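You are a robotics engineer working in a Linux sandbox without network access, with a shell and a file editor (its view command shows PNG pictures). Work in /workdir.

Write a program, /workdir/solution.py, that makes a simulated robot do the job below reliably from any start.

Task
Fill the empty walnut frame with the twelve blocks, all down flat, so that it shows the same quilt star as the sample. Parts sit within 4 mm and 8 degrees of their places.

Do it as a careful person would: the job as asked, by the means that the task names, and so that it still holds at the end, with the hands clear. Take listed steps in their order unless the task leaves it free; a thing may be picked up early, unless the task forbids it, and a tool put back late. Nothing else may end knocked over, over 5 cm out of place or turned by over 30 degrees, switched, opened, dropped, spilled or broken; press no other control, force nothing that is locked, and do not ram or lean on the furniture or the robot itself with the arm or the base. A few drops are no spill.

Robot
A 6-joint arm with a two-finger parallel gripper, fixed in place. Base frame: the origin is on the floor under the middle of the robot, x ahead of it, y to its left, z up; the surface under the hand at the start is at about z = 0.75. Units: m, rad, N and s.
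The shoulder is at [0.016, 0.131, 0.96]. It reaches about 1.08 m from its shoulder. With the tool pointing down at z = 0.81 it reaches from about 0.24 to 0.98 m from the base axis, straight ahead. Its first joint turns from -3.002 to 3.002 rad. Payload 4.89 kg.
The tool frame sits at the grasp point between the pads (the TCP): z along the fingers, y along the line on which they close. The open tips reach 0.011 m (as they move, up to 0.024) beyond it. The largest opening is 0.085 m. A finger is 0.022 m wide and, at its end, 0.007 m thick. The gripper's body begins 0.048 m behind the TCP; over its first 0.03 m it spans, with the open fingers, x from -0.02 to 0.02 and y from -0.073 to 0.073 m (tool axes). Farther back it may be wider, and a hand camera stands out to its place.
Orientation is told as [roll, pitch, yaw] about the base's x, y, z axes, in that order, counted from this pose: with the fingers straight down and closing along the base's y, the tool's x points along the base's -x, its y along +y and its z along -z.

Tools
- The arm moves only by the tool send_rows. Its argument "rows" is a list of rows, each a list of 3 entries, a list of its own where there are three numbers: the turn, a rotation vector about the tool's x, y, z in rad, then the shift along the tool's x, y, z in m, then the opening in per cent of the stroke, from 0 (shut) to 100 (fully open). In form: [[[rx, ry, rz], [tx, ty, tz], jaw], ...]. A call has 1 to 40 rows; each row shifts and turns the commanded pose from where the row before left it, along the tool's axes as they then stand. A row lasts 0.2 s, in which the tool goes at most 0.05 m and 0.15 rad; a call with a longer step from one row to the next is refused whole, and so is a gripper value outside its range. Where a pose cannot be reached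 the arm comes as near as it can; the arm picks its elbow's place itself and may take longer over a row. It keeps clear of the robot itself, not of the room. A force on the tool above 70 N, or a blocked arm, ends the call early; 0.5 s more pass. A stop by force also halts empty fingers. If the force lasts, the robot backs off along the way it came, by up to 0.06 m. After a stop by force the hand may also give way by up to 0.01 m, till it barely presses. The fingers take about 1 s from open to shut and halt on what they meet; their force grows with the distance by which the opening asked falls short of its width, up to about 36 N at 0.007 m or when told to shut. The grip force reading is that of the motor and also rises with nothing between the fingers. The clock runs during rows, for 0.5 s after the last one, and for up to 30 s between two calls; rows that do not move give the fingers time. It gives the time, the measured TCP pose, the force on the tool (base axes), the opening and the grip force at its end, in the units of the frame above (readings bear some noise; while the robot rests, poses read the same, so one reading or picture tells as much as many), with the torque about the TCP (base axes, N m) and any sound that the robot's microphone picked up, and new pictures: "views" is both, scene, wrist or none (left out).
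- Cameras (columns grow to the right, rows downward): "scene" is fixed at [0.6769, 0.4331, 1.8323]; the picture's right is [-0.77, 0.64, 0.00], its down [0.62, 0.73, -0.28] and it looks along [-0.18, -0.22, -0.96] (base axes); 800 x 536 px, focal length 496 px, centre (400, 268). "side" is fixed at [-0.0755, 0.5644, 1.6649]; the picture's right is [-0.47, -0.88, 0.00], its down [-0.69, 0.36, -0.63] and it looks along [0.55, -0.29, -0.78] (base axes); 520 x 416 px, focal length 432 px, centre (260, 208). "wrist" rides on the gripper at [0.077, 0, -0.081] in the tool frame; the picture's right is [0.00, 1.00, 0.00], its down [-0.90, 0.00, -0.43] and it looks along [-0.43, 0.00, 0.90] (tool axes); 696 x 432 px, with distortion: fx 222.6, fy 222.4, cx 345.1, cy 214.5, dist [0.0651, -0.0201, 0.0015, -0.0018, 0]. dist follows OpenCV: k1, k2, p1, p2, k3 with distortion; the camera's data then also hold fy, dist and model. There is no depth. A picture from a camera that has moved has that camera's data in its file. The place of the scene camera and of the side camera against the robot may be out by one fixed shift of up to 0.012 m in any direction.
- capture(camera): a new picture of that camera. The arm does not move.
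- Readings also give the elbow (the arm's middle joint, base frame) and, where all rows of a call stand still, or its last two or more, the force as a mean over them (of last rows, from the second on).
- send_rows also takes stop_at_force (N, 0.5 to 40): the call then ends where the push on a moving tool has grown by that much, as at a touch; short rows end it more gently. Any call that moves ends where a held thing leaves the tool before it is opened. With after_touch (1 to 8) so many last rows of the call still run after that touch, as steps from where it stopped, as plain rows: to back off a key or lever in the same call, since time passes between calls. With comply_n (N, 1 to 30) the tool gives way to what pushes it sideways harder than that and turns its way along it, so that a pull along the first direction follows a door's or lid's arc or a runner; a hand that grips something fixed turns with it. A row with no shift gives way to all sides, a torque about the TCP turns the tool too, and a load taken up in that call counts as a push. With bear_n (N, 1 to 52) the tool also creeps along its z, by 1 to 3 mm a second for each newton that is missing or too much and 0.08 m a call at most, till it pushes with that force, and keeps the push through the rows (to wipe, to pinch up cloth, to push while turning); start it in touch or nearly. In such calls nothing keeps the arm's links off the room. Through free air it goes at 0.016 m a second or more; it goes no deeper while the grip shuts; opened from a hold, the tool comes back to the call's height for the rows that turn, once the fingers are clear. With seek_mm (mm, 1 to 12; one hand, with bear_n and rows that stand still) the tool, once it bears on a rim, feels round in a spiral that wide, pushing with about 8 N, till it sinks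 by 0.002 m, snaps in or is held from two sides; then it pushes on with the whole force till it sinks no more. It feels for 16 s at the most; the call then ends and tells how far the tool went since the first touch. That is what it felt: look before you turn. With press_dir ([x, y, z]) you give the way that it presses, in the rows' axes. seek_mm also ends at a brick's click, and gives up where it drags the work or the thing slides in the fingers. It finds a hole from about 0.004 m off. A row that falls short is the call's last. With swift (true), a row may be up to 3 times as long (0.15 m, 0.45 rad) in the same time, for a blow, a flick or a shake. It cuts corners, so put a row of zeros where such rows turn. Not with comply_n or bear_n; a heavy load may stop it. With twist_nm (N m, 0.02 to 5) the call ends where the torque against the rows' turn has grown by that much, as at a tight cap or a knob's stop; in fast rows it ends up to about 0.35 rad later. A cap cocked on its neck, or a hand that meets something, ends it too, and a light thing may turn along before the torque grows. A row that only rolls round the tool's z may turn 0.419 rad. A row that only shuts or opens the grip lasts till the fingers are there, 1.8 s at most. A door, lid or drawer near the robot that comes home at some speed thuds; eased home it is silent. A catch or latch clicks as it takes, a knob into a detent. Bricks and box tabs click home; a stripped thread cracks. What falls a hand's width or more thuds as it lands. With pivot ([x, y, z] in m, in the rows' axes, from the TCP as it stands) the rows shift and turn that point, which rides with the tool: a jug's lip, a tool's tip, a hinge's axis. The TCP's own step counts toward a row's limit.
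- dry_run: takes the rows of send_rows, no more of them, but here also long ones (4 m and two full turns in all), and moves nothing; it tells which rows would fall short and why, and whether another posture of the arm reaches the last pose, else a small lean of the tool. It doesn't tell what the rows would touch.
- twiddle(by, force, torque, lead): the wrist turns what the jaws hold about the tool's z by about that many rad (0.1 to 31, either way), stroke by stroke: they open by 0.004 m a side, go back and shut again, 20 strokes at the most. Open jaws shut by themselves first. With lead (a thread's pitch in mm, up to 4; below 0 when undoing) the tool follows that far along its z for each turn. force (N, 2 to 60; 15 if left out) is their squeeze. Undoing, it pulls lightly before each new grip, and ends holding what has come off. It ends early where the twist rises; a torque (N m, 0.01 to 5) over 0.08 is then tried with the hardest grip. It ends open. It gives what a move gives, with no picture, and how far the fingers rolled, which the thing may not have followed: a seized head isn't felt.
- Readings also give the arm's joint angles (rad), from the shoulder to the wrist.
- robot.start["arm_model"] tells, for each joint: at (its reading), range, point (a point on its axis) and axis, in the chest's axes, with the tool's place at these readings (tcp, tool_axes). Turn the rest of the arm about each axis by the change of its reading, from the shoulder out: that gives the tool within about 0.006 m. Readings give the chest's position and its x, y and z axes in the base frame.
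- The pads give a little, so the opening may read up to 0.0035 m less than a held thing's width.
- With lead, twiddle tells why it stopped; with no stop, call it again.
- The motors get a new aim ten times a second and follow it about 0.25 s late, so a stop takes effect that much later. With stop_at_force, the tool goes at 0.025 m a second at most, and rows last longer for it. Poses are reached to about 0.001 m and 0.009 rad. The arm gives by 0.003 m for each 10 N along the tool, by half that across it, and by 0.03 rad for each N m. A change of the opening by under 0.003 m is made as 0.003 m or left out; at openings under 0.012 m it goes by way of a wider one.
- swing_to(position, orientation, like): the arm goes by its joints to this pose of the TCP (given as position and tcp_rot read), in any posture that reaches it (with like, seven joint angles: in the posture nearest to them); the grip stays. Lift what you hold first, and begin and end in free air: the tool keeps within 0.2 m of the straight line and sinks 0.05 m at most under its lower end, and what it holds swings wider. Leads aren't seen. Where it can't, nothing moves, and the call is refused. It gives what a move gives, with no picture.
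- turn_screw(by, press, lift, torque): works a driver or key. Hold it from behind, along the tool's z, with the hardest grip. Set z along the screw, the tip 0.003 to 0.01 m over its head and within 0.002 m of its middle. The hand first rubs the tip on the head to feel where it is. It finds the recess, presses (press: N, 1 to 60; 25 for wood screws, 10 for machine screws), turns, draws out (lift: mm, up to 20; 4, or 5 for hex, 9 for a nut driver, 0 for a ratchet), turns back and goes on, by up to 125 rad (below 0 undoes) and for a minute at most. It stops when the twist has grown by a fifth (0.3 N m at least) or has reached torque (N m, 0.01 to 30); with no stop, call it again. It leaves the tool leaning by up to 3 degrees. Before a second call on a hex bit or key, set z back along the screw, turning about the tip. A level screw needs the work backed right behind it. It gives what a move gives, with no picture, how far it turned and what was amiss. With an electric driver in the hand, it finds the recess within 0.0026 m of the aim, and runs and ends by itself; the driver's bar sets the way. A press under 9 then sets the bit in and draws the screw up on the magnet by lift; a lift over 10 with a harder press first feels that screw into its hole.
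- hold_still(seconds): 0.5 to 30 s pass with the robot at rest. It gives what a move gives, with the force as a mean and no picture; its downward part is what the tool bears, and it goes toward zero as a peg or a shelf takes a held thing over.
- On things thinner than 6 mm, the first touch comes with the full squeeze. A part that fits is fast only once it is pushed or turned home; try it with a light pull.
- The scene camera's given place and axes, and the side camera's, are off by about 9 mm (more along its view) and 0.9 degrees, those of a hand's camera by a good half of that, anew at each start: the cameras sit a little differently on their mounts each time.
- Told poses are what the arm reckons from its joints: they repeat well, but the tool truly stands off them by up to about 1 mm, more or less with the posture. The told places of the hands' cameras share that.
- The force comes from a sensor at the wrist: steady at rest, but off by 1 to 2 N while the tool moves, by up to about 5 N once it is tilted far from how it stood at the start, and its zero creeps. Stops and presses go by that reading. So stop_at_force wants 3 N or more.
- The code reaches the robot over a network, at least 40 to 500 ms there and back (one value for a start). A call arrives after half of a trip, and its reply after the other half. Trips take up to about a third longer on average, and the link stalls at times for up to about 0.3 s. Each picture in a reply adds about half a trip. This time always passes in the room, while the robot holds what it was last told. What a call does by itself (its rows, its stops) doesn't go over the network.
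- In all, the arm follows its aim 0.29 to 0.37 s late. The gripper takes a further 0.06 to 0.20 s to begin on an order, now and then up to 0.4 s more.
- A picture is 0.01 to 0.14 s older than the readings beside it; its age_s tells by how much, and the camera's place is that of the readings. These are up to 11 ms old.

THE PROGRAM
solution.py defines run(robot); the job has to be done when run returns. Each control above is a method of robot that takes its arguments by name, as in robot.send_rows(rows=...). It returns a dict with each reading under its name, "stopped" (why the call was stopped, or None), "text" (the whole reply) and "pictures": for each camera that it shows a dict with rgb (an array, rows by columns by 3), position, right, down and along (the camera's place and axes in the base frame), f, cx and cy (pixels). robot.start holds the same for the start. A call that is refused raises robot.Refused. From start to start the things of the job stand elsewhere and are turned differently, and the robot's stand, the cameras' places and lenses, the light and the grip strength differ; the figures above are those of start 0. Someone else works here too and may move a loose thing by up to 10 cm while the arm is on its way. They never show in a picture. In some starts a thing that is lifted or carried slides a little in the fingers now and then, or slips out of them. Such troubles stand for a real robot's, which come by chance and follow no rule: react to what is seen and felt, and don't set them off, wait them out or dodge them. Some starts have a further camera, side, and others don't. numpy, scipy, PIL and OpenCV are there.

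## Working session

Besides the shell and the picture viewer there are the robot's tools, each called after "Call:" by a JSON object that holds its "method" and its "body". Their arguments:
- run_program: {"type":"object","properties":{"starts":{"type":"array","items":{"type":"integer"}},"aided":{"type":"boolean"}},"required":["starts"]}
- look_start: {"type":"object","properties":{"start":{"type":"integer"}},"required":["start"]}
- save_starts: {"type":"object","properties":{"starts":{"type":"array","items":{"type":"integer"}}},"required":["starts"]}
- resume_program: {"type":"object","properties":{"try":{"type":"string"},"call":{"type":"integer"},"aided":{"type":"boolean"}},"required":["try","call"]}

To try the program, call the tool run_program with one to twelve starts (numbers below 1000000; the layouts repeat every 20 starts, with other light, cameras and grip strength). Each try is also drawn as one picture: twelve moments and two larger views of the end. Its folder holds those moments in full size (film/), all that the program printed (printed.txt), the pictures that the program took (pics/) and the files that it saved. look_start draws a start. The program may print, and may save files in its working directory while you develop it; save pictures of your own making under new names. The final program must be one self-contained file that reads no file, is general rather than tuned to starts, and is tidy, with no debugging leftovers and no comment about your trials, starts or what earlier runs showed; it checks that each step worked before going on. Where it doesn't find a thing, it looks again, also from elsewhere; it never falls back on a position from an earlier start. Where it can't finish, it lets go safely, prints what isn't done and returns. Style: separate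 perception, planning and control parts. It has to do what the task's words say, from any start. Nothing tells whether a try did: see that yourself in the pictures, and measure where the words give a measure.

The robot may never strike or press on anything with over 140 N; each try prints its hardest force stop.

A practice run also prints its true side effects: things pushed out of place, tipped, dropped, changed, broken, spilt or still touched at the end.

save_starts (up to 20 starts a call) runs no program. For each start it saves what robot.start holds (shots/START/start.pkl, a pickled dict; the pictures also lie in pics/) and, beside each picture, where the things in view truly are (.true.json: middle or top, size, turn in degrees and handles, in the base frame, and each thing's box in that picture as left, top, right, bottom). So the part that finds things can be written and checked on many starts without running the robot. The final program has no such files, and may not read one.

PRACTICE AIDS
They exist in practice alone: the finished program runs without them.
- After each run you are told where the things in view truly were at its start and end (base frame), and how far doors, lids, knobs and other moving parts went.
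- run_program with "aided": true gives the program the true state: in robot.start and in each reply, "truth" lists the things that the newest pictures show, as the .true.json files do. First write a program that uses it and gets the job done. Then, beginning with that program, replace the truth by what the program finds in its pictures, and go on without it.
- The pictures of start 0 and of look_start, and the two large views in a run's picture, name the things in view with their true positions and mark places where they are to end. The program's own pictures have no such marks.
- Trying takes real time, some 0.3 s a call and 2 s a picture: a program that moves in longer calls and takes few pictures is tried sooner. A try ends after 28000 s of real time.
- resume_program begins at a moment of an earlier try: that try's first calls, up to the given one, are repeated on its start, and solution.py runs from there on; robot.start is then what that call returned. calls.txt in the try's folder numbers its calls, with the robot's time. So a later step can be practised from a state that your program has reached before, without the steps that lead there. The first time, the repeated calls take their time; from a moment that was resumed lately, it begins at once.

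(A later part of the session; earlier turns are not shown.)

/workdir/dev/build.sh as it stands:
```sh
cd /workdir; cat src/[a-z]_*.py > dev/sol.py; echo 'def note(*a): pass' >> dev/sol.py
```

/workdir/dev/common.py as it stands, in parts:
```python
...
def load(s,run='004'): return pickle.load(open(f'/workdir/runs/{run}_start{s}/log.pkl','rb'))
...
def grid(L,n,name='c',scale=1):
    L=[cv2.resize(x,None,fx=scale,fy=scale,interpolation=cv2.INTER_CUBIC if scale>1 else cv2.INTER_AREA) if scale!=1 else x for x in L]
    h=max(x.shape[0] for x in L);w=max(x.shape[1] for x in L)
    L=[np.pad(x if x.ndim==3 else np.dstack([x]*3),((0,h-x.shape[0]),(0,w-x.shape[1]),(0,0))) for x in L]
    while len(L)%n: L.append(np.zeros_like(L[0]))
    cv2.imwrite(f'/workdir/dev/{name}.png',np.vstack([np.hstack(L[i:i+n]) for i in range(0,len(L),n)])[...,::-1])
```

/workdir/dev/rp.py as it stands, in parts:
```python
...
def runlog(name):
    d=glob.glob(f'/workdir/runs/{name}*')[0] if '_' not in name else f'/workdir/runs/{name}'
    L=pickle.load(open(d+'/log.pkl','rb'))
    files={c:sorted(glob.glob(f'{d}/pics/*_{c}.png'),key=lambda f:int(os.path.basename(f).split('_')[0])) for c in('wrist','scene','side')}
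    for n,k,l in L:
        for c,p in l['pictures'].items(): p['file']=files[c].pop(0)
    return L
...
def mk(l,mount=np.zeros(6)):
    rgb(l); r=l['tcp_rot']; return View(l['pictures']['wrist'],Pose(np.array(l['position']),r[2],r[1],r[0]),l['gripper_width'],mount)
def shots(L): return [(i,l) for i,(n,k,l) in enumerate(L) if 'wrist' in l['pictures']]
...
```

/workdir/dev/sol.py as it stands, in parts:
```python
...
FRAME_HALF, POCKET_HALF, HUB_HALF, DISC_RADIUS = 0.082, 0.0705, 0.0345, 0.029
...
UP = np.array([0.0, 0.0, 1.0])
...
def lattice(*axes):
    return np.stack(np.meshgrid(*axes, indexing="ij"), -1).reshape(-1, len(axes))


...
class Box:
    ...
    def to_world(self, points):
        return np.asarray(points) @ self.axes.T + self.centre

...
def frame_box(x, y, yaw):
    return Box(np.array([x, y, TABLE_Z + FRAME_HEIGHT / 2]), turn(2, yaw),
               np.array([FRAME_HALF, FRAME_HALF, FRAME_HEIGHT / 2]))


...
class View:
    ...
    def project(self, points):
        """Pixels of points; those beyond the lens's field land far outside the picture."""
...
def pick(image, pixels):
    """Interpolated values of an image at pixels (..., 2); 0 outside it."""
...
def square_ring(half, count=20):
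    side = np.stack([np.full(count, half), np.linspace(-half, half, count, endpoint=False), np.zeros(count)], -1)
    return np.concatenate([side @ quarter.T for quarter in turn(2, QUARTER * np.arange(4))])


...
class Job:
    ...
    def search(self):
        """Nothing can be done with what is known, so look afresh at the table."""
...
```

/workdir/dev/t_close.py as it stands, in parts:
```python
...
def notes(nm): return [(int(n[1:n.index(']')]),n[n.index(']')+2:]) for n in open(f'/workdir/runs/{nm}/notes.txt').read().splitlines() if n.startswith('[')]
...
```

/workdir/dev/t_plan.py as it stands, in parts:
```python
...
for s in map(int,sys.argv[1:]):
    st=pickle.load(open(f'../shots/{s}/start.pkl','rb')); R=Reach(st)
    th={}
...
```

```bash
cd /workdir && ls shots | tr '\n' ' '; ls shots/1000 shots/1000/pics; python3 -c "
import json,glob
f=sorted(glob.glob('shots/1000/pics/*wrist*true.json'))[0]
j=json.load(open(f)); print(str(j)[:900])"; cat dev/common.py; df -h /workdir | tail -1
```

```text
0 1 10 1000 1001 1002 1003 1004 1005 1006 1007 1008 1009 1010 1011 1012 1013 1014 1015 1016 1017 1018 1019 11 12 13 14 15 16 17 18 19 2 3 4 5 6 7 8 9 shots/1000:
pics
start.pkl

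shots/1000/pics:
000_scene.json
000_scene.png
000_scene.true.json
000_side.json
000_side.png
000_side.true.json
000_wrist.json
000_wrist.png
000_wrist.true.json
{'time_s': 0.0, 'things': [{'name': 'walnut frame', 'centre': [0.58, 0.23, 0.76], 'size': [0.164, 0.164, 0.02], 'yaw': -90.0, 'tilt': 0, 'foot_top_z': [0.75, 0.77], 'box': [210, 200, 328, 292]}, {'name': 'corner block', 'centre': [0.635, 0.356, 0.761], 'size': [0.034, 0.034, 0.022], 'yaw': -146.0, 'tilt': 0, 'foot_top_z': [0.75, 0.772], 'box': [338, 261, 365, 288]}, {'name': 'star point block', 'centre': [0.509, 0.525, 0.761], 'size': [0.034, 0.034, 0.022], 'yaw': -12.0, 'tilt': 0, 'foot_top_z': [0.75, 0.772], 'box': [446, 195, 484, 226]}, {'name': 'star point block', 'centre': [0.66, -0.156, 0.761], 'size': [0.034, 0.034, 0.022], 'yaw': -122.0, 'tilt': 0, 'foot_top_z': [0.75, 0.772], 'box': [37, 273, 73, 303]}, {'name': 'corner block', 'centre': [0.545, 0.372, 0.761], 'size': [0.034, 0.034, 0.022], 'yaw': 19.0, 'tilt': 0, 'foot_top_z': [0.75, 0.772], 'box': [349, 215, 376, 245]}, {'name
import pickle, numpy as np, cv2, glob, json, sys
sys.path.insert(0,'/workdir')
def load(s,run='004'): return pickle.load(open(f'/workdir/runs/{run}_start{s}/log.pkl','rb'))
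def pics(s,tags=None,run='004'): return [(t,l) for t,l,_,_ in load(s,run) if 'wrist' in l.get('pictures',{}) and (tags is None or t in tags)]
def grid(L,n,name='c',scale=1):
    L=[cv2.resize(x,None,fx=scale,fy=scale,interpolation=cv2.INTER_CUBIC if scale>1 else cv2.INTER_AREA) if scale!=1 else x for x in L]
    h=max(x.shape[0] for x in L);w=max(x.shape[1] for x in L)
    L=[np.pad(x if x.ndim==3 else np.dstack([x]*3),((0,h-x.shape[0]),(0,w-x.shape[1]),(0,0))) for x in L]
    while len(L)%n: L.append(np.zeros_like(L[0]))
    cv2.imwrite(f'/workdir/dev/{name}.png',np.vstack([np.hstack(L[i:i+n]) for i in range(0,len(L),n)])[...,::-1])
/dev/vda        252G  3.3G   78G   4% /
```

Call:
{"method": "save_starts", "body": {"starts": [1020,1021,1022,1023,1024,1025,1026,1027,1028,1029,1030,1031,1032,1033,1034,1035,1036,1037,1038,1039]}}

```text
shots/1020: start.pkl, pics/000_scene.true.json, pics/000_wrist.true.json, pics/000_side.true.json
shots/1021: start.pkl, pics/000_scene.true.json, pics/000_wrist.true.json, pics/000_side.true.json
shots/1022: start.pkl, pics/000_scene.true.json, pics/000_wrist.true.json, pics/000_side.true.json
shots/1023: start.pkl, pics/000_scene.true.json, pics/000_wrist.true.json, pics/000_side.true.json
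shots/1024: start.pkl, pics/000_scene.true.json, pics/000_wrist.true.json, pics/000_side.true.json
shots/1025: start.pkl, pics/000_scene.true.json, pics/000_wrist.true.json, pics/000_side.true.json
shots/1026: start.pkl, pics/000_scene.true.json, pics/000_wrist.true.json, pics/000_side.true.json
shots/1027: start.pkl, pics/000_scene.true.json, pics/000_wrist.true.json, pics/000_side.true.json
shots/1028: start.pkl, pics/000_scene.true.json, pics/000_wrist.true.json, pics/000_side.true.json
shots/1029: start.pkl, pics/000_scene.true.json, pics/000_wrist.true.json, pics/000_side.true.json
shots/1030: start.pkl, pics/000_scene.true.json, pics/000_wrist.true.json, pics/000_side.true.json
shots/1031: start.pkl, pics/000_scene.true.json, pics/000_wrist.true.json, pics/000_side.true.json
shots/1032: start.pkl, pics/000_scene.true.json, pics/000_wrist.true.json, pics/000_side.true.json
shots/1033: start.pkl, pics/000_scene.true.json, pics/000_wrist.true.json, pics/000_side.true.json
shots/1034: start.pkl, pics/000_scene.true.json, pics/000_wrist.true.json, pics/000_side.true.json
shots/1035: start.pkl, pics/000_scene.true.json, pics/000_wrist.true.json, pics/000_side.true.json
shots/1036: start.pkl, pics/000_scene.true.json, pics/000_wrist.true.json, pics/000_side.true.json
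shots/1037: start.pkl, pics/000_scene.true.json, pics/000_wrist.true.json, pics/000_side.true.json
shots/1038: start.pkl, pics/000_scene.true.json, pics/000_wrist.true.json, pics/000_side.true.json
shots/1039: start.pkl, pics/000_scene.true.json, pics/000_wrist.true.json, pics/000_side.true.json
```

Call:
{"method": "save_starts", "body": {"starts": [1040,1041,1042,1043,1044,1045,1046,1047,1048,1049,1050,1051,1052,1053,1054,1055,1056,1057,1058,1059]}}

```text
shots/1040: start.pkl, pics/000_scene.true.json, pics/000_wrist.true.json, pics/000_side.true.json
shots/1041: start.pkl, pics/000_scene.true.json, pics/000_wrist.true.json, pics/000_side.true.json
shots/1042: start.pkl, pics/000_scene.true.json, pics/000_wrist.true.json, pics/000_side.true.json
shots/1043: start.pkl, pics/000_scene.true.json, pics/000_wrist.true.json, pics/000_side.true.json
shots/1044: start.pkl, pics/000_scene.true.json, pics/000_wrist.true.json, pics/000_side.true.json
shots/1045: start.pkl, pics/000_scene.true.json, pics/000_wrist.true.json, pics/000_side.true.json
shots/1046: start.pkl, pics/000_scene.true.json, pics/000_wrist.true.json, pics/000_side.true.json
shots/1047: start.pkl, pics/000_scene.true.json, pics/000_wrist.true.json, pics/000_side.true.json
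shots/1048: start.pkl, pics/000_scene.true.json, pics/000_wrist.true.json, pics/000_side.true.json
shots/1049: start.pkl, pics/000_scene.true.json, pics/000_wrist.true.json, pics/000_side.true.json
shots/1050: start.pkl, pics/000_scene.true.json, pics/000_wrist.true.json, pics/000_side.true.json
shots/1051: start.pkl, pics/000_scene.true.json, pics/000_wrist.true.json, pics/000_side.true.json
shots/1052: start.pkl, pics/000_scene.true.json, pics/000_wrist.true.json, pics/000_side.true.json
shots/1053: start.pkl, pics/000_scene.true.json, pics/000_wrist.true.json, pics/000_side.true.json
shots/1054: start.pkl, pics/000_scene.true.json, pics/000_wrist.true.json, pics/000_side.true.json
shots/1055: start.pkl, pics/000_scene.true.json, pics/000_wrist.true.json, pics/000_side.true.json
shots/1056: start.pkl, pics/000_scene.true.json, pics/000_wrist.true.json, pics/000_side.true.json
shots/1057: start.pkl, pics/000_scene.true.json, pics/000_wrist.true.json, pics/000_side.true.json
shots/1058: start.pkl, pics/000_scene.true.json, pics/000_wrist.true.json, pics/000_side.true.json
shots/1059: start.pkl, pics/000_scene.true.json, pics/000_wrist.true.json, pics/000_side.true.json
```

Call:
{"method": "save_starts", "body": {"starts": [1060,1061,1062,1063,1064,1065,1066,1067,1068,1069,1070,1071,1072,1073,1074,1075,1076,1077,1078,1079]}}

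```text
shots/1060: start.pkl, pics/000_scene.true.json, pics/000_wrist.true.json, pics/000_side.true.json
shots/1061: start.pkl, pics/000_scene.true.json, pics/000_wrist.true.json, pics/000_side.true.json
shots/1062: start.pkl, pics/000_scene.true.json, pics/000_wrist.true.json, pics/000_side.true.json
shots/1063: start.pkl, pics/000_scene.true.json, pics/000_wrist.true.json, pics/000_side.true.json
shots/1064: start.pkl, pics/000_scene.true.json, pics/000_wrist.true.json, pics/000_side.true.json
shots/1065: start.pkl, pics/000_scene.true.json, pics/000_wrist.true.json, pics/000_side.true.json
shots/1066: start.pkl, pics/000_scene.true.json, pics/000_wrist.true.json, pics/000_side.true.json
shots/1067: start.pkl, pics/000_scene.true.json, pics/000_wrist.true.json, pics/000_side.true.json
shots/1068: start.pkl, pics/000_scene.true.json, pics/000_wrist.true.json, pics/000_side.true.json
shots/1069: start.pkl, pics/000_scene.true.json, pics/000_wrist.true.json, pics/000_side.true.json
shots/1070: start.pkl, pics/000_scene.true.json, pics/000_wrist.true.json, pics/000_side.true.json
shots/1071: start.pkl, pics/000_scene.true.json, pics/000_wrist.true.json, pics/000_side.true.json
shots/1072: start.pkl, pics/000_scene.true.json, pics/000_wrist.true.json, pics/000_side.true.json
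shots/1073: start.pkl, pics/000_scene.true.json, pics/000_wrist.true.json, pics/000_side.true.json
shots/1074: start.pkl, pics/000_scene.true.json, pics/000_wrist.true.json, pics/000_side.true.json
shots/1075: start.pkl, pics/000_scene.true.json, pics/000_wrist.true.json, pics/000_side.true.json
shots/1076: start.pkl, pics/000_scene.true.json, pics/000_wrist.true.json, pics/000_side.true.json
shots/1077: start.pkl, pics/000_scene.true.json, pics/000_wrist.true.json, pics/000_side.true.json
shots/1078: start.pkl, pics/000_scene.true.json, pics/000_wrist.true.json, pics/000_side.true.json
shots/1079: start.pkl, pics/000_scene.true.json, pics/000_wrist.true.json, pics/000_side.true.json
```

Call:
{"method": "save_starts", "body": {"starts": [1080,1081,1082,1083,1084,1085,1086,1087,1088,1089,1090,1091,1092,1093,1094,1095,1096,1097,1098,1099]}}

```text
shots/1080: start.pkl, pics/000_scene.true.json, pics/000_wrist.true.json, pics/000_side.true.json
shots/1081: start.pkl, pics/000_scene.true.json, pics/000_wrist.true.json, pics/000_side.true.json
shots/1082: start.pkl, pics/000_scene.true.json, pics/000_wrist.true.json, pics/000_side.true.json
shots/1083: start.pkl, pics/000_scene.true.json, pics/000_wrist.true.json, pics/000_side.true.json
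shots/1084: start.pkl, pics/000_scene.true.json, pics/000_wrist.true.json, pics/000_side.true.json
shots/1085: start.pkl, pics/000_scene.true.json, pics/000_wrist.true.json, pics/000_side.true.json
shots/1086: start.pkl, pics/000_scene.true.json, pics/000_wrist.true.json, pics/000_side.true.json
shots/1087: start.pkl, pics/000_scene.true.json, pics/000_wrist.true.json, pics/000_side.true.json
shots/1088: start.pkl, pics/000_scene.true.json, pics/000_wrist.true.json, pics/000_side.true.json
shots/1089: start.pkl, pics/000_scene.true.json, pics/000_wrist.true.json, pics/000_side.true.json
shots/1090: start.pkl, pics/000_scene.true.json, pics/000_wrist.true.json, pics/000_side.true.json
shots/1091: start.pkl, pics/000_scene.true.json, pics/000_wrist.true.json, pics/000_side.true.json
shots/1092: start.pkl, pics/000_scene.true.json, pics/000_wrist.true.json, pics/000_side.true.json
shots/1093: start.pkl, pics/000_scene.true.json, pics/000_wrist.true.json, pics/000_side.true.json
shots/1094: start.pkl, pics/000_scene.true.json, pics/000_wrist.true.json, pics/000_side.true.json
shots/1095: start.pkl, pics/000_scene.true.json, pics/000_wrist.true.json, pics/000_side.true.json
shots/1096: start.pkl, pics/000_scene.true.json, pics/000_wrist.true.json, pics/000_side.true.json
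shots/1097: start.pkl, pics/000_scene.true.json, pics/000_wrist.true.json, pics/000_side.true.json
shots/1098: start.pkl, pics/000_scene.true.json, pics/000_wrist.true.json, pics/000_side.true.json
shots/1099: start.pkl, pics/000_scene.true.json, pics/000_wrist.true.json, pics/000_side.true.json
```

Call:
{"method": "save_starts", "body": {"starts": [1100,1101,1102,1103,1104,1105,1106,1107,1108,1109,1110,1111,1112,1113,1114,1115,1116,1117,1118,1119]}}

```text
shots/1100: start.pkl, pics/000_scene.true.json, pics/000_wrist.true.json, pics/000_side.true.json
shots/1101: start.pkl, pics/000_scene.true.json, pics/000_wrist.true.json, pics/000_side.true.json
shots/1102: start.pkl, pics/000_scene.true.json, pics/000_wrist.true.json, pics/000_side.true.json
shots/1103: start.pkl, pics/000_scene.true.json, pics/000_wrist.true.json, pics/000_side.true.json
shots/1104: start.pkl, pics/000_scene.true.json, pics/000_wrist.true.json, pics/000_side.true.json
shots/1105: start.pkl, pics/000_scene.true.json, pics/000_wrist.true.json, pics/000_side.true.json
shots/1106: start.pkl, pics/000_scene.true.json, pics/000_wrist.true.json, pics/000_side.true.json
shots/1107: start.pkl, pics/000_scene.true.json, pics/000_wrist.true.json, pics/000_side.true.json
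shots/1108: start.pkl, pics/000_scene.true.json, pics/000_wrist.true.json, pics/000_side.true.json
shots/1109: start.pkl, pics/000_scene.true.json, pics/000_wrist.true.json, pics/000_side.true.json
shots/1110: start.pkl, pics/000_scene.true.json, pics/000_wrist.true.json, pics/000_side.true.json
shots/1111: start.pkl, pics/000_scene.true.json, pics/000_wrist.true.json, pics/000_side.true.json
shots/1112: start.pkl, pics/000_scene.true.json, pics/000_wrist.true.json, pics/000_side.true.json
shots/1113: start.pkl, pics/000_scene.true.json, pics/000_wrist.true.json, pics/000_side.true.json
shots/1114: start.pkl, pics/000_scene.true.json, pics/000_wrist.true.json, pics/000_side.true.json
shots/1115: start.pkl, pics/000_scene.true.json, pics/000_wrist.true.json, pics/000_side.true.json
shots/1116: start.pkl, pics/000_scene.true.json, pics/000_wrist.true.json, pics/000_side.true.json
shots/1117: start.pkl, pics/000_scene.true.json, pics/000_wrist.true.json, pics/000_side.true.json
shots/1118: start.pkl, pics/000_scene.true.json, pics/000_wrist.true.json, pics/000_side.true.json
shots/1119: start.pkl, pics/000_scene.true.json, pics/000_wrist.true.json, pics/000_side.true.json
```

Call:
{"method": "save_starts", "body": {"starts": [1120,1121,1122,1123,1124,1125,1126,1127,1128,1129,1130,1131,1132,1133,1134,1135,1136,1137,1138,1139]}}

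```text
shots/1120: start.pkl, pics/000_scene.true.json, pics/000_wrist.true.json, pics/000_side.true.json
shots/1121: start.pkl, pics/000_scene.true.json, pics/000_wrist.true.json, pics/000_side.true.json
shots/1122: start.pkl, pics/000_scene.true.json, pics/000_wrist.true.json, pics/000_side.true.json
shots/1123: start.pkl, pics/000_scene.true.json, pics/000_wrist.true.json, pics/000_side.true.json
shots/1124: start.pkl, pics/000_scene.true.json, pics/000_wrist.true.json, pics/000_side.true.json
shots/1125: start.pkl, pics/000_scene.true.json, pics/000_wrist.true.json, pics/000_side.true.json
shots/1126: start.pkl, pics/000_scene.true.json, pics/000_wrist.true.json, pics/000_side.true.json
shots/1127: start.pkl, pics/000_scene.true.json, pics/000_wrist.true.json, pics/000_side.true.json
shots/1128: start.pkl, pics/000_scene.true.json, pics/000_wrist.true.json, pics/000_side.true.json
shots/1129: start.pkl, pics/000_scene.true.json, pics/000_wrist.true.json, pics/000_side.true.json
shots/1130: start.pkl, pics/000_scene.true.json, pics/000_wrist.true.json, pics/000_side.true.json
shots/1131: start.pkl, pics/000_scene.true.json, pics/000_wrist.true.json, pics/000_side.true.json
shots/1132: start.pkl, pics/000_scene.true.json, pics/000_wrist.true.json, pics/000_side.true.json
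shots/1133: start.pkl, pics/000_scene.true.json, pics/000_wrist.true.json, pics/000_side.true.json
shots/1134: start.pkl, pics/000_scene.true.json, pics/000_wrist.true.json, pics/000_side.true.json
shots/1135: start.pkl, pics/000_scene.true.json, pics/000_wrist.true.json, pics/000_side.true.json
shots/1136: start.pkl, pics/000_scene.true.json, pics/000_wrist.true.json, pics/000_side.true.json
shots/1137: start.pkl, pics/000_scene.true.json, pics/000_wrist.true.json, pics/000_side.true.json
shots/1138: start.pkl, pics/000_scene.true.json, pics/000_wrist.true.json, pics/000_side.true.json
shots/1139: start.pkl, pics/000_scene.true.json, pics/000_wrist.true.json, pics/000_side.true.json
```

Call:
{"method": "save_starts", "body": {"starts": [1140,1141,1142,1143,1144,1145,1146,1147,1148,1149,1150,1151,1152,1153,1154,1155,1156,1157,1158,1159]}}

```text
shots/1140: start.pkl, pics/000_scene.true.json, pics/000_wrist.true.json, pics/000_side.true.json
shots/1141: start.pkl, pics/000_scene.true.json, pics/000_wrist.true.json, pics/000_side.true.json
shots/1142: start.pkl, pics/000_scene.true.json, pics/000_wrist.true.json, pics/000_side.true.json
shots/1143: start.pkl, pics/000_scene.true.json, pics/000_wrist.true.json, pics/000_side.true.json
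shots/1144: start.pkl, pics/000_scene.true.json, pics/000_wrist.true.json, pics/000_side.true.json
shots/1145: start.pkl, pics/000_scene.true.json, pics/000_wrist.true.json, pics/000_side.true.json
shots/1146: start.pkl, pics/000_scene.true.json, pics/000_wrist.true.json, pics/000_side.true.json
shots/1147: start.pkl, pics/000_scene.true.json, pics/000_wrist.true.json, pics/000_side.true.json
shots/1148: start.pkl, pics/000_scene.true.json, pics/000_wrist.true.json, pics/000_side.true.json
shots/1149: start.pkl, pics/000_scene.true.json, pics/000_wrist.true.json, pics/000_side.true.json
shots/1150: start.pkl, pics/000_scene.true.json, pics/000_wrist.true.json, pics/000_side.true.json
shots/1151: start.pkl, pics/000_scene.true.json, pics/000_wrist.true.json, pics/000_side.true.json
shots/1152: start.pkl, pics/000_scene.true.json, pics/000_wrist.true.json, pics/000_side.true.json
shots/1153: start.pkl, pics/000_scene.true.json, pics/000_wrist.true.json, pics/000_side.true.json
shots/1154: start.pkl, pics/000_scene.true.json, pics/000_wrist.true.json, pics/000_side.true.json
shots/1155: start.pkl, pics/000_scene.true.json, pics/000_wrist.true.json, pics/000_side.true.json
shots/1156: start.pkl, pics/000_scene.true.json, pics/000_wrist.true.json, pics/000_side.true.json
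shots/1157: start.pkl, pics/000_scene.true.json, pics/000_wrist.true.json, pics/000_side.true.json
shots/1158: start.pkl, pics/000_scene.true.json, pics/000_wrist.true.json, pics/000_side.true.json
shots/1159: start.pkl, pics/000_scene.true.json, pics/000_wrist.true.json, pics/000_side.true.json
```

```bash
cd /workdir/dev && cat > t_cast2.py <<'E'
from rp import *
rows=[];ims={}
for d in sorted(glob.glob('/workdir/shots/*'),key=lambda d:int(os.path.basename(d))):
    s=int(os.path.basename(d)); S=pickle.load(open(d+'/start.pkl','rb'))
    try: T=json.load(open(d+'/pics/000_wrist.true.json'))['things']
    except: continue
    fr=[t for t in T if t['name']=='walnut frame']
    if not fr: print(s,'no frame'); continue
    c=np.array(fr[0]['centre']); v=mk(S)
    P=c*[1,1,0]+[0,0,.75]+lattice(np.linspace(-.13,.13,27),np.linspace(-.2,.2,41),[0]); P=P[np.abs(P-c)[:,:2].max(1)>0.105]
    px=v.project(P); ok=pick(v.usable,px)>.99
    col=np.median(pick(v.image,px[ok]),0)
    l=np.log(col+4)
    im=v.image; 
    g=cv2.GaussianBlur(im,(0,0),1.5); noise=np.median(np.abs(pick(im-g,np.round(px[ok]))),0).mean()
    rows.append((s,(l[0]+l[1])/2,(l[0]+l[1])/2-l[2],l[0]-l[1],noise)); ims[s]=v.rgb
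R=np.array(rows); print(len(R))
for k,n in ((1,'light'),(2,'yel'),(3,'red'),(4,'noise')):
    o=np.argsort(R[:,k]); print(n,np.percentile(R[:,k],[5,25,50,75,95]).round(2),'low',[(int(R[i,0]),round(R[i,k],2).item()) for i in o[:5]],'high',[(int(R[i,0]),round(R[i,k],2).item()) for i in o[-6:]])
sel=[]
for k in (1,2,3,4):
    o=np.argsort(R[:,k]); sel+=[int(R[i,0]) for i in (o[0],o[-2],o[-1])]
out=[]
for s in sel:
    im=ims[s].copy(); cv2.putText(im,str(s),(5,25),0,.8,(255,255,255),2); out.append(im)
grid(out,3,scale=.75)
np.save('cast.npy',R)
E
python3 t_cast2.py
```

```text
180
light [4.9  5.04 5.1  5.19 5.29] low [(7, 4.78), (1103, 4.87), (1159, 4.87), (1049, 4.87), (1074, 4.88)] high [(1158, 5.31), (1092, 5.32), (1062, 5.35), (16, 5.38), (1106, 5.45), (1100, 5.47)]
yel [0.61 0.67 0.71 0.75 0.8 ] low [(1047, 0.56), (1127, 0.56), (1056, 0.56), (1113, 0.57), (1044, 0.57)] high [(1104, 0.81), (1005, 0.82), (1040, 0.84), (1091, 0.86), (1137, 0.87), (1103, 0.9)]
red [0.18 0.21 0.24 0.26 0.29] low [(1047, 0.11), (1156, 0.15), (11, 0.16), (1146, 0.16), (1036, 0.16)] high [(1035, 0.3), (1076, 0.3), (1088, 0.31), (1005, 0.31), (1137, 0.33), (1103, 0.4)]
noise [1.29 1.64 1.87 2.23 2.6 ] low [(1074, 1.14), (1080, 1.14), (1139, 1.22), (1097, 1.22), (1018, 1.23)] high [(1066, 2.86), (1108, 2.87), (1052, 2.91), (1032, 2.94), (1046, 3.21), (1109, 3.32)]
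```

View /workdir/dev/c.png

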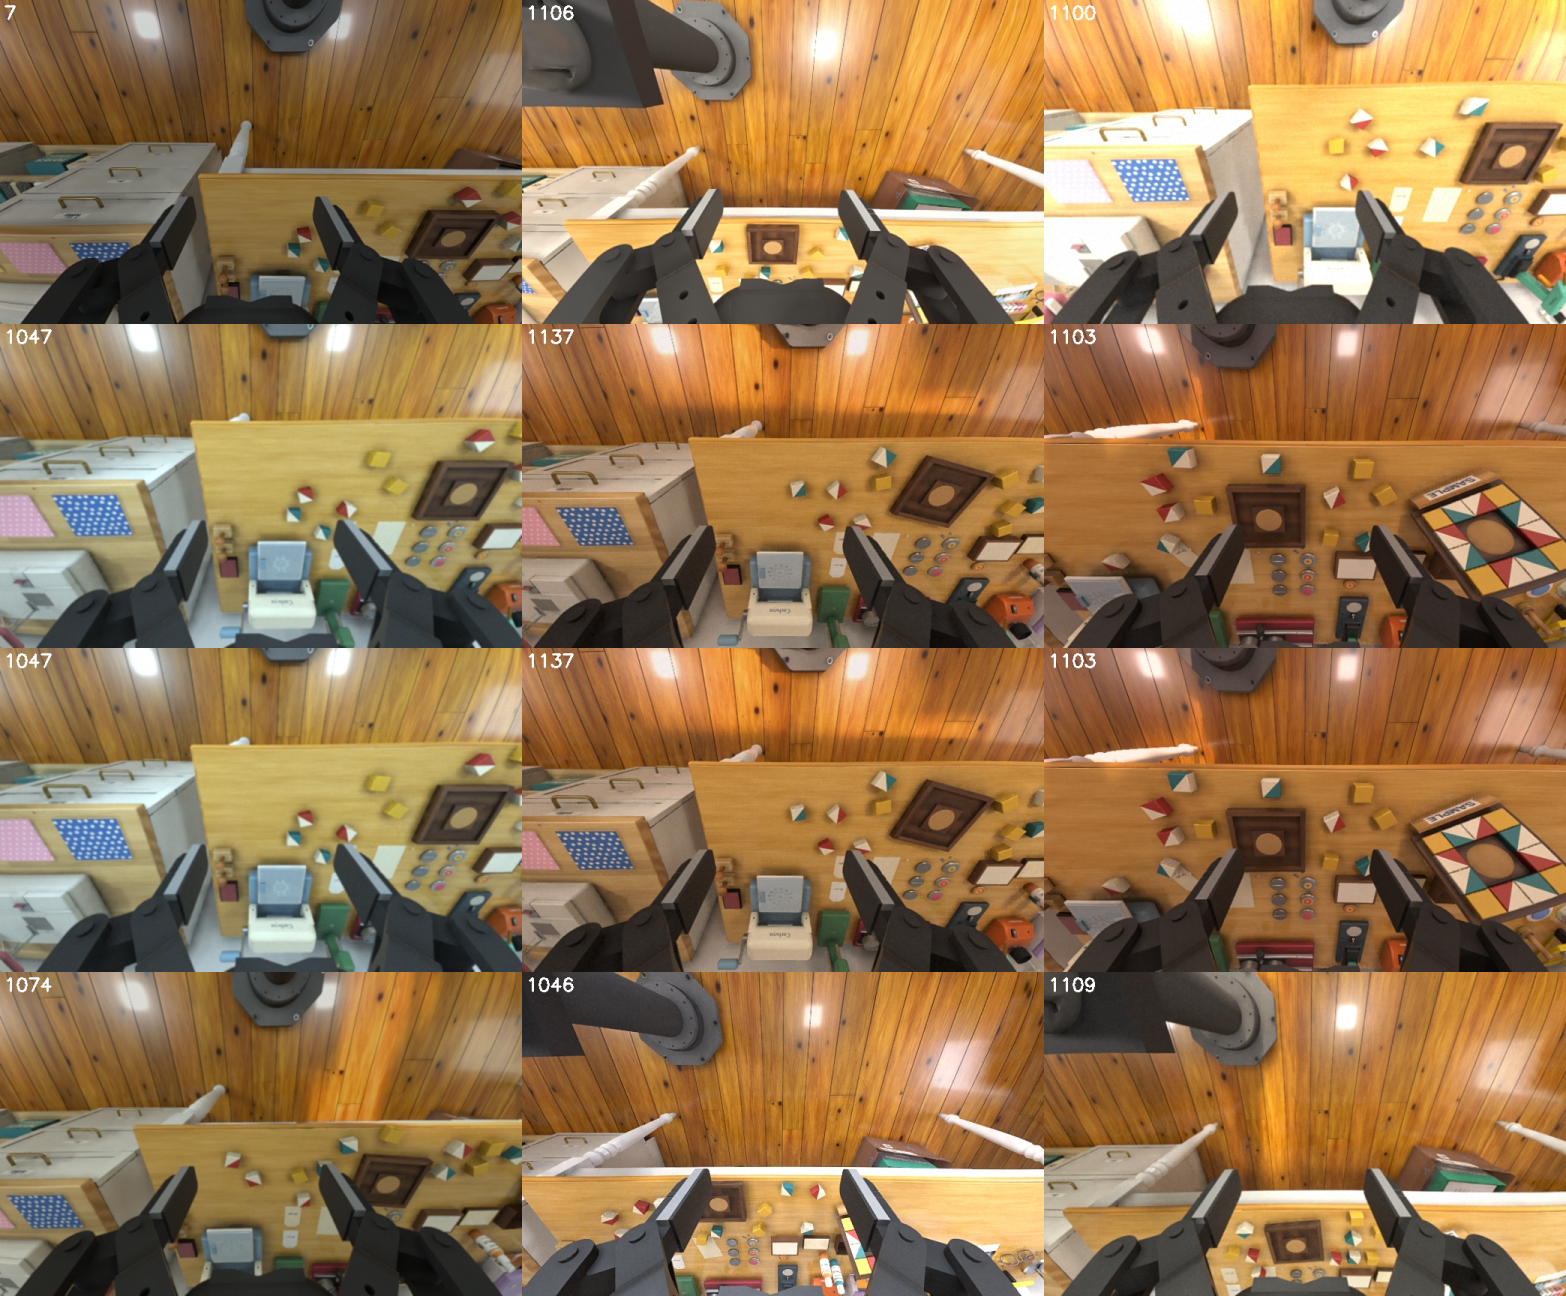

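```bash
cd /workdir/dev && cat > t_cast3.py <<'E'
from rp import *
import re
for nm in ['013_start64','013_start68','013_start66','010_start49','011_start40']:
    L=runlog(nm); N=open(f'/workdir/runs/{nm}/notes.txt').read()
    m=re.search(r'track [\d.]+ \[ *([\d.]+) +(-?[\d.]+) *\] (-?[\d.]+)',N); fr=frame_box(float(m[1])/1e3,float(m[2])/1e3,np.radians(float(m[3])))
    out=[]
    for i,l in shots(L)[:40]:
        v=mk(l)
        P=fr.to_world(np.concatenate([square_ring(FRAME_HALF+d) for d in (.02,.04)])-.01*UP); px=v.project(P); ok=pick(v.usable,px)>.99
        if ok.sum()<40: continue
        c=np.log(np.median(pick(v.image,px[ok]),0)+4)
        out.append(((c[0]+c[1])/2,(c[0]+c[1])/2-c[2],c[0]-c[1]))
    o=np.array(out); print(nm); print(o.T.round(2))
E
python3 t_cast3.py; cat ../src/e_star.py ../src/f_relief.py
```

```text
013_start64
[[5.09 5.02 4.98 4.96 4.95 5.04 4.96 5.1  5.01 4.98 5.01 5.12 5.1  5.05
  5.03 4.98 5.03 5.04 5.02 5.03 5.05 5.07 5.04 5.13 5.02 5.11 5.12 5.08]
 [0.89 0.94 0.91 0.97 0.92 0.92 0.94 0.93 0.93 0.82 0.83 0.87 0.88 0.89
  0.91 0.86 0.86 0.94 0.92 0.86 0.85 0.87 0.87 0.9  0.85 0.9  0.88 0.93]
 [0.41 0.44 0.43 0.45 0.48 0.43 0.44 0.44 0.44 0.45 0.41 0.41 0.43 0.44
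  0.44 0.43 0.44 0.45 0.45 0.45 0.43 0.42 0.44 0.42 0.42 0.43 0.43 0.43]]
013_start68
[[5.18 5.24 5.08 5.22 5.14 5.09 5.06 5.22 4.92 4.99 5.15 5.09 5.19 5.18
  5.03 5.16 5.14 5.12 5.1  5.16 5.27 5.1  5.18 5.2  5.23 5.19 5.14 5.18
  5.22 5.28 5.09 5.22 5.15 5.19 5.28 5.16]
 [0.44 0.58 0.54 0.59 0.56 0.63 0.58 0.6  0.62 0.35 0.59 0.53 0.54 0.6
  0.51 0.48 0.53 0.47 0.56 0.59 0.57 0.56 0.54 0.59 0.58 0.58 0.6  0.63
  0.59 0.6  0.54 0.57 0.52 0.57 0.58 0.46]
 [0.12 0.14 0.13 0.15 0.14 0.16 0.14 0.15 0.16 0.1  0.15 0.13 0.13 0.15
  0.13 0.14 0.12 0.15 0.15 0.14 0.14 0.13 0.14 0.16 0.14 0.13 0.15 0.16
  0.16 0.15 0.1  0.15 0.16 0.13 0.16 0.14]]
013_start66
[[5.16 5.19 5.12 5.27 5.26 5.09 5.2  5.25 5.27 5.19 5.06 5.05 5.18 5.14
  5.25 5.23 5.17 5.17 5.24 5.29 5.21 5.23 5.19 5.17 5.2  5.25 5.21 5.05
  5.17 5.18 5.3  5.22 5.12 5.16]
 [0.81 0.79 0.79 0.79 0.79 0.74 0.79 0.78 0.8  0.76 0.66 0.66 0.65 0.77
  0.78 0.74 0.73 0.79 0.73 0.69 0.73 0.71 0.71 0.76 0.82 0.78 0.77 0.77
  0.76 0.77 0.74 0.76 0.76 0.76]
 [0.31 0.32 0.39 0.3  0.31 0.33 0.31 0.31 0.32 0.3  0.33 0.32 0.32 0.32
  0.32 0.37 0.36 0.37 0.3  0.29 0.3  0.29 0.31 0.33 0.32 0.31 0.32 0.34
  0.37 0.3  0.32 0.3  0.33 0.35]]
010_start49
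[[5.02 5.02 5.06 4.91 4.75 4.98 5.01 5.   5.19 5.16 5.03 5.   5.13 4.91
  4.99 4.81 5.1  4.85 4.96 4.99 4.92 4.93 5.03 5.12 5.03 5.03 5.34 4.99
  5.   4.9  5.06 5.   5.04 5.09]
 [0.78 0.84 0.8  0.82 0.84 0.87 0.86 0.87 0.92 0.91 0.79 0.85 0.74 0.79
  0.82 0.69 0.86 0.85 0.87 0.82 0.97 0.89 0.89 0.78 0.87 0.84 0.87 0.88
  0.84 0.78 0.88 0.84 0.76 0.82]
 [0.33 0.35 0.34 0.38 0.37 0.36 0.35 0.36 0.35 0.36 0.33 0.35 0.32 0.33
  0.36 0.32 0.35 0.36 0.34 0.37 0.37 0.36 0.33 0.33 0.34 0.35 0.28 0.36
  0.34 0.35 0.34 0.35 0.32 0.33]]
011_start40
[[4.83 4.85 4.89 4.95 4.86 4.9  4.92 4.93 4.83 4.86 4.9  4.88 4.92 4.92
  4.92 4.86 4.95 4.92 5.02 4.96 4.87 4.97 5.08 4.97 4.95 4.94 5.01 4.97
  4.95 5.01 5.06 5.21 4.86 4.91 4.84 4.93]
 [0.78 0.8  0.75 0.77 0.79 0.77 0.78 0.8  0.76 0.77 0.73 0.73 0.7  0.75
  0.77 0.67 0.73 0.8  0.76 0.78 0.71 0.72 0.74 0.73 0.75 0.79 0.75 0.76
  0.72 0.74 0.74 0.61 0.72 0.75 0.79 0.78]
 [0.27 0.26 0.26 0.26 0.25 0.25 0.26 0.25 0.26 0.23 0.26 0.24 0.26 0.25
  0.27 0.22 0.24 0.27 0.25 0.25 0.21 0.25 0.23 0.25 0.25 0.25 0.24 0.25
  0.23 0.23 0.24 0.21 0.24 0.24 0.23 0.25]]


# ---- the star ------------------------------------------------------------------------

CELLS = [cell for cell in product((-1.5, -0.5, 0.5, 1.5), repeat=2) if 1.5 in np.abs(cell)]
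SAMPLE_Z = TABLE_Z + 0.09
DESIGNS = [("yellow", 0)] + list(product(("red", "teal"), range(4)))


def design_match(view, centres, axes):
    """For many poses of a star's face: each cell's agreement with each design, and its share seen."""
    spots = lattice(*[np.linspace(-0.0135, 0.0135, 6)] * 2, [0.0])
    points = (np.c_[CELLS, np.zeros(len(CELLS))][:, None] * CELL + spots).reshape(-1, 3)
    pixels = view.project(centres[:, None] + points @ axes.transpose(0, 2, 1))
    pixels = pixels.reshape(len(centres), len(CELLS), len(spots), 2)
    paint = pick(view.paint, pixels)
    side = np.sign(np.round(turn(2, QUARTER * np.arange(4)) @ [1, 1, 0] @ spots.T, 6)).T
    coloured, white = (side > 0) / np.abs(side).sum(0), (side < 0) / np.abs(side).sum(0)
    matches = [pick(view.warm, pixels).mean(-1, keepdims=True)]
    matches += [paint[..., PAINTS.index(colour)] @ coloured + paint[..., 3] @ white for colour in ("red", "teal")]
    return np.concatenate(matches, -1), pick(view.usable, pixels).mean(-1)


def spot_sample(views, frame):
    """The place above the table, away from the frame, where red, teal and white crowd most."""
    step = 0.006
    x, y = np.arange(0.2, 1.2, step), np.arange(-0.7, 1.2, step)
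    places = lattice(x, y, [SAMPLE_Z])
    crowd = np.zeros((len(x), len(y)))
    for view in views:
        pixels = view.project(places).reshape(len(x), len(y), 2)
        shares = cv2.GaussianBlur(np.maximum(pick(view.paint, pixels)[..., 1:], 0), (0, 0), 0.03 / step)
        crowd += np.cbrt(shares.min(-1) ** 2 * shares[..., 2])
    crowd = np.where(frame.distance(places) > 0.1, crowd.ravel(), 0)
    return middle_of_star(views, places[crowd.argmax()])


def middle_of_star(views, place):
    """The point near a place at which the views' sight lines to the middle of the red and teal cross."""
    offsets = lattice(*[np.linspace(-0.11, 0.11, 56)] * 2)
    offsets = offsets[np.linalg.norm(offsets, axis=1) < 0.11]
    for _ in range(4):
        stiffness, pull = 0.3 * np.diag([0.01, 0.01, 1]), np.zeros(3)
        for view in views:
            sight = unit(place - view.eye)
            around = offsets @ np.linalg.svd(sight[None])[2][1:]
            weights = pick(view.paint, view.project(place + around))[:, 1:3].clip(0).sum(1)
            stiffness += weights.sum() / 200 * (np.eye(3) - np.outer(sight, sight))
            pull += weights @ around / 200
        pull[2] += 0.3 * (SAMPLE_Z - place[2])
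        place = place + np.linalg.solve(stiffness, pull)
    return place


def read_sample(views, near):
    """The sample's face as a flat box and its designs by cell, or None if it can't be read.

    The face's x axis points up its slope and its z axis out of it.
    """
    def poses(rows):
        return rows[:, :3], turn(2, rows[:, 3]) @ turn(1, -rows[:, 4])

    def score(rows):
        centres, axes = poses(rows)
        return sum(design_match(view, centres, axes)[0][..., 1:].max(-1).clip(0).sum(-1) ** 2
                   * (((view.eye - centres) * axes[..., 2]).sum(-1) > 0) for view in views)

    heading = np.arctan2(*(near - views[0].eye)[1::-1])
    spread = np.array([0.012, 0.012, 0.012, 0.5, 0.3])
    rows = np.r_[near, heading, 0.8] + spread * np.random.default_rng(0).normal(size=(4000, 5))
    fits = list(zip(rows, np.concatenate([score(part) for part in np.split(rows, 10)])))
    for count, share in ((6, 0.3), (3, 0.2), (1, 0.15)):
        fits = [climb(score, row, share * spread, 7, 80, 0.8) for row, _ in sorted(fits, key=lambda f: -f[1])[:count]]
    centres, axes = poses(fits[0][0][None])
    matches, seen = zip(*(design_match(view, centres, axes) for view in views))
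    match = np.sum(matches, axis=0)[0] / np.maximum(np.sum(seen, axis=0)[0], 0.5)[:, None]
    star = {}
    for cell, row in zip(CELLS, match):
        second, best = np.sort(row[1:])[-2:]
        if best > 0.45 and best > second + 0.15:
            star[cell] = DESIGNS[1 + row[1:].argmax()]
        elif best < 0.2 and row[0] > -0.5:
            star[cell] = DESIGNS[0]
    if sorted(colour for colour, _ in star.values()) != sorted(COLOURS * 4):
        return None
    return Box(centres[0], axes[0], np.array([FRAME_HALF, FRAME_HALF, 0.0])), star


def sample_boxes(face):
    """The room taken by the sample: its board, the foot under it and the prop behind it."""
    board = Box(face.to_world([0, 0, -0.017]), face.axes, face.half + 0.017 * UP)
    level = turn(2, face.yaw)
    depth = (board.corners() @ level)[:, 0]
    middle, half = board.centre @ level, np.ptp(depth) / 2
    height = board.centre[2] - TABLE_Z
    foot = Box(level @ [middle[0] - 0.005, middle[1], TABLE_Z + 0.012], level, np.array([half + 0.01, FRAME_HALF, 0.012]))
    prop = Box(level @ [middle[0] + half / 2, middle[1], TABLE_Z + height / 2], level,
               np.array([half / 2, 0.06, height / 2]))
    return [board, foot, prop]


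def seated(frame, cell, design):
    """The block of that design as it lies when it is down in its cell."""
    centre = [cell[0] * CELL, cell[1] * CELL, FLOOR_HEIGHT - FRAME_HEIGHT / 2 + BLOCK_HALF[2]]
    return Block(frame.to_world(centre), frame.axes @ turn(2, design[1] * QUARTER), BLOCK_HALF, design[0])


def cell_agreement(views, frame, star):
    """For each cell of the frame, how well it shows its design (-1 to 1); NaN where unseen."""
    face = frame.to_world((FLOOR_HEIGHT - FRAME_HEIGHT / 2 + 2 * BLOCK_HALF[2]) * UP)
    matches, seen = zip(*(design_match(view, face[None], frame.axes[None]) for view in views))
    match, seen = np.sum(matches, axis=0)[0], np.sum(seen, axis=0)[0]
    return {cell: match[i, DESIGNS.index(star[cell])] / seen[i] if seen[i] > 0.6 else np.nan
            for i, cell in enumerate(CELLS)}


# ---- the rest of the table -----------------------------------------------------------

class Relief:
    """The room above the table in small cubes: those that no view has seen through may be solid."""
    STEP, OVERHANG = 0.008, 0.048
    CORNER, SHAPE = np.array([0.1, -0.8, TABLE_Z + 0.002]), (138, 238, 22)

    def __init__(self):
        self.unseen = np.ones(self.SHAPE, bool)
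        self.solid = np.zeros(self.SHAPE)

    def add(self, views, known):
        """Take in views. The `known` boxes are dealt with elsewhere, and the room short of them is free."""
        for view in views:
            open_rays = np.maximum(view.bare, view.outline(box.corners(0.003) for box in known) * view.usable)
            cubes = np.argwhere(self.unseen)
            self.unseen[tuple(cubes[pick(open_rays, view.project(self.CORNER + self.STEP * cubes)) > 0.5].T)] = False
        x, y, z = (self.CORNER[i] + self.STEP * np.arange(self.SHAPE[i]) for i in range(3))
        corners = np.concatenate([box.corners() for box in known])
        front = np.min(corners[:, :1] + 0.15 * np.abs(y - corners[:, 1:2]), axis=0)
        unseen = self.unseen & (x[:, None] > front + 0.02)[..., None]
        standing = np.logical_and.accumulate(unseen, axis=2)
        width = 2 * round(self.OVERHANG / self.STEP) + 1
        weight = np.minimum((z - z[0]) / 0.03, 1) * (z < z[-1])
        self.solid = unseen * maximum_filter(standing, (width, width, 1)) * weight

    def doubt(self, points):
        """For each point, from 0 where it is free to 1 where something may be in the way."""
        cubes = np.clip(np.round((points - self.CORNER) / self.STEP).astype(int), 0, np.array(self.SHAPE) - 1)
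        return self.solid[tuple(np.moveaxis(cubes, -1, 0))]
```

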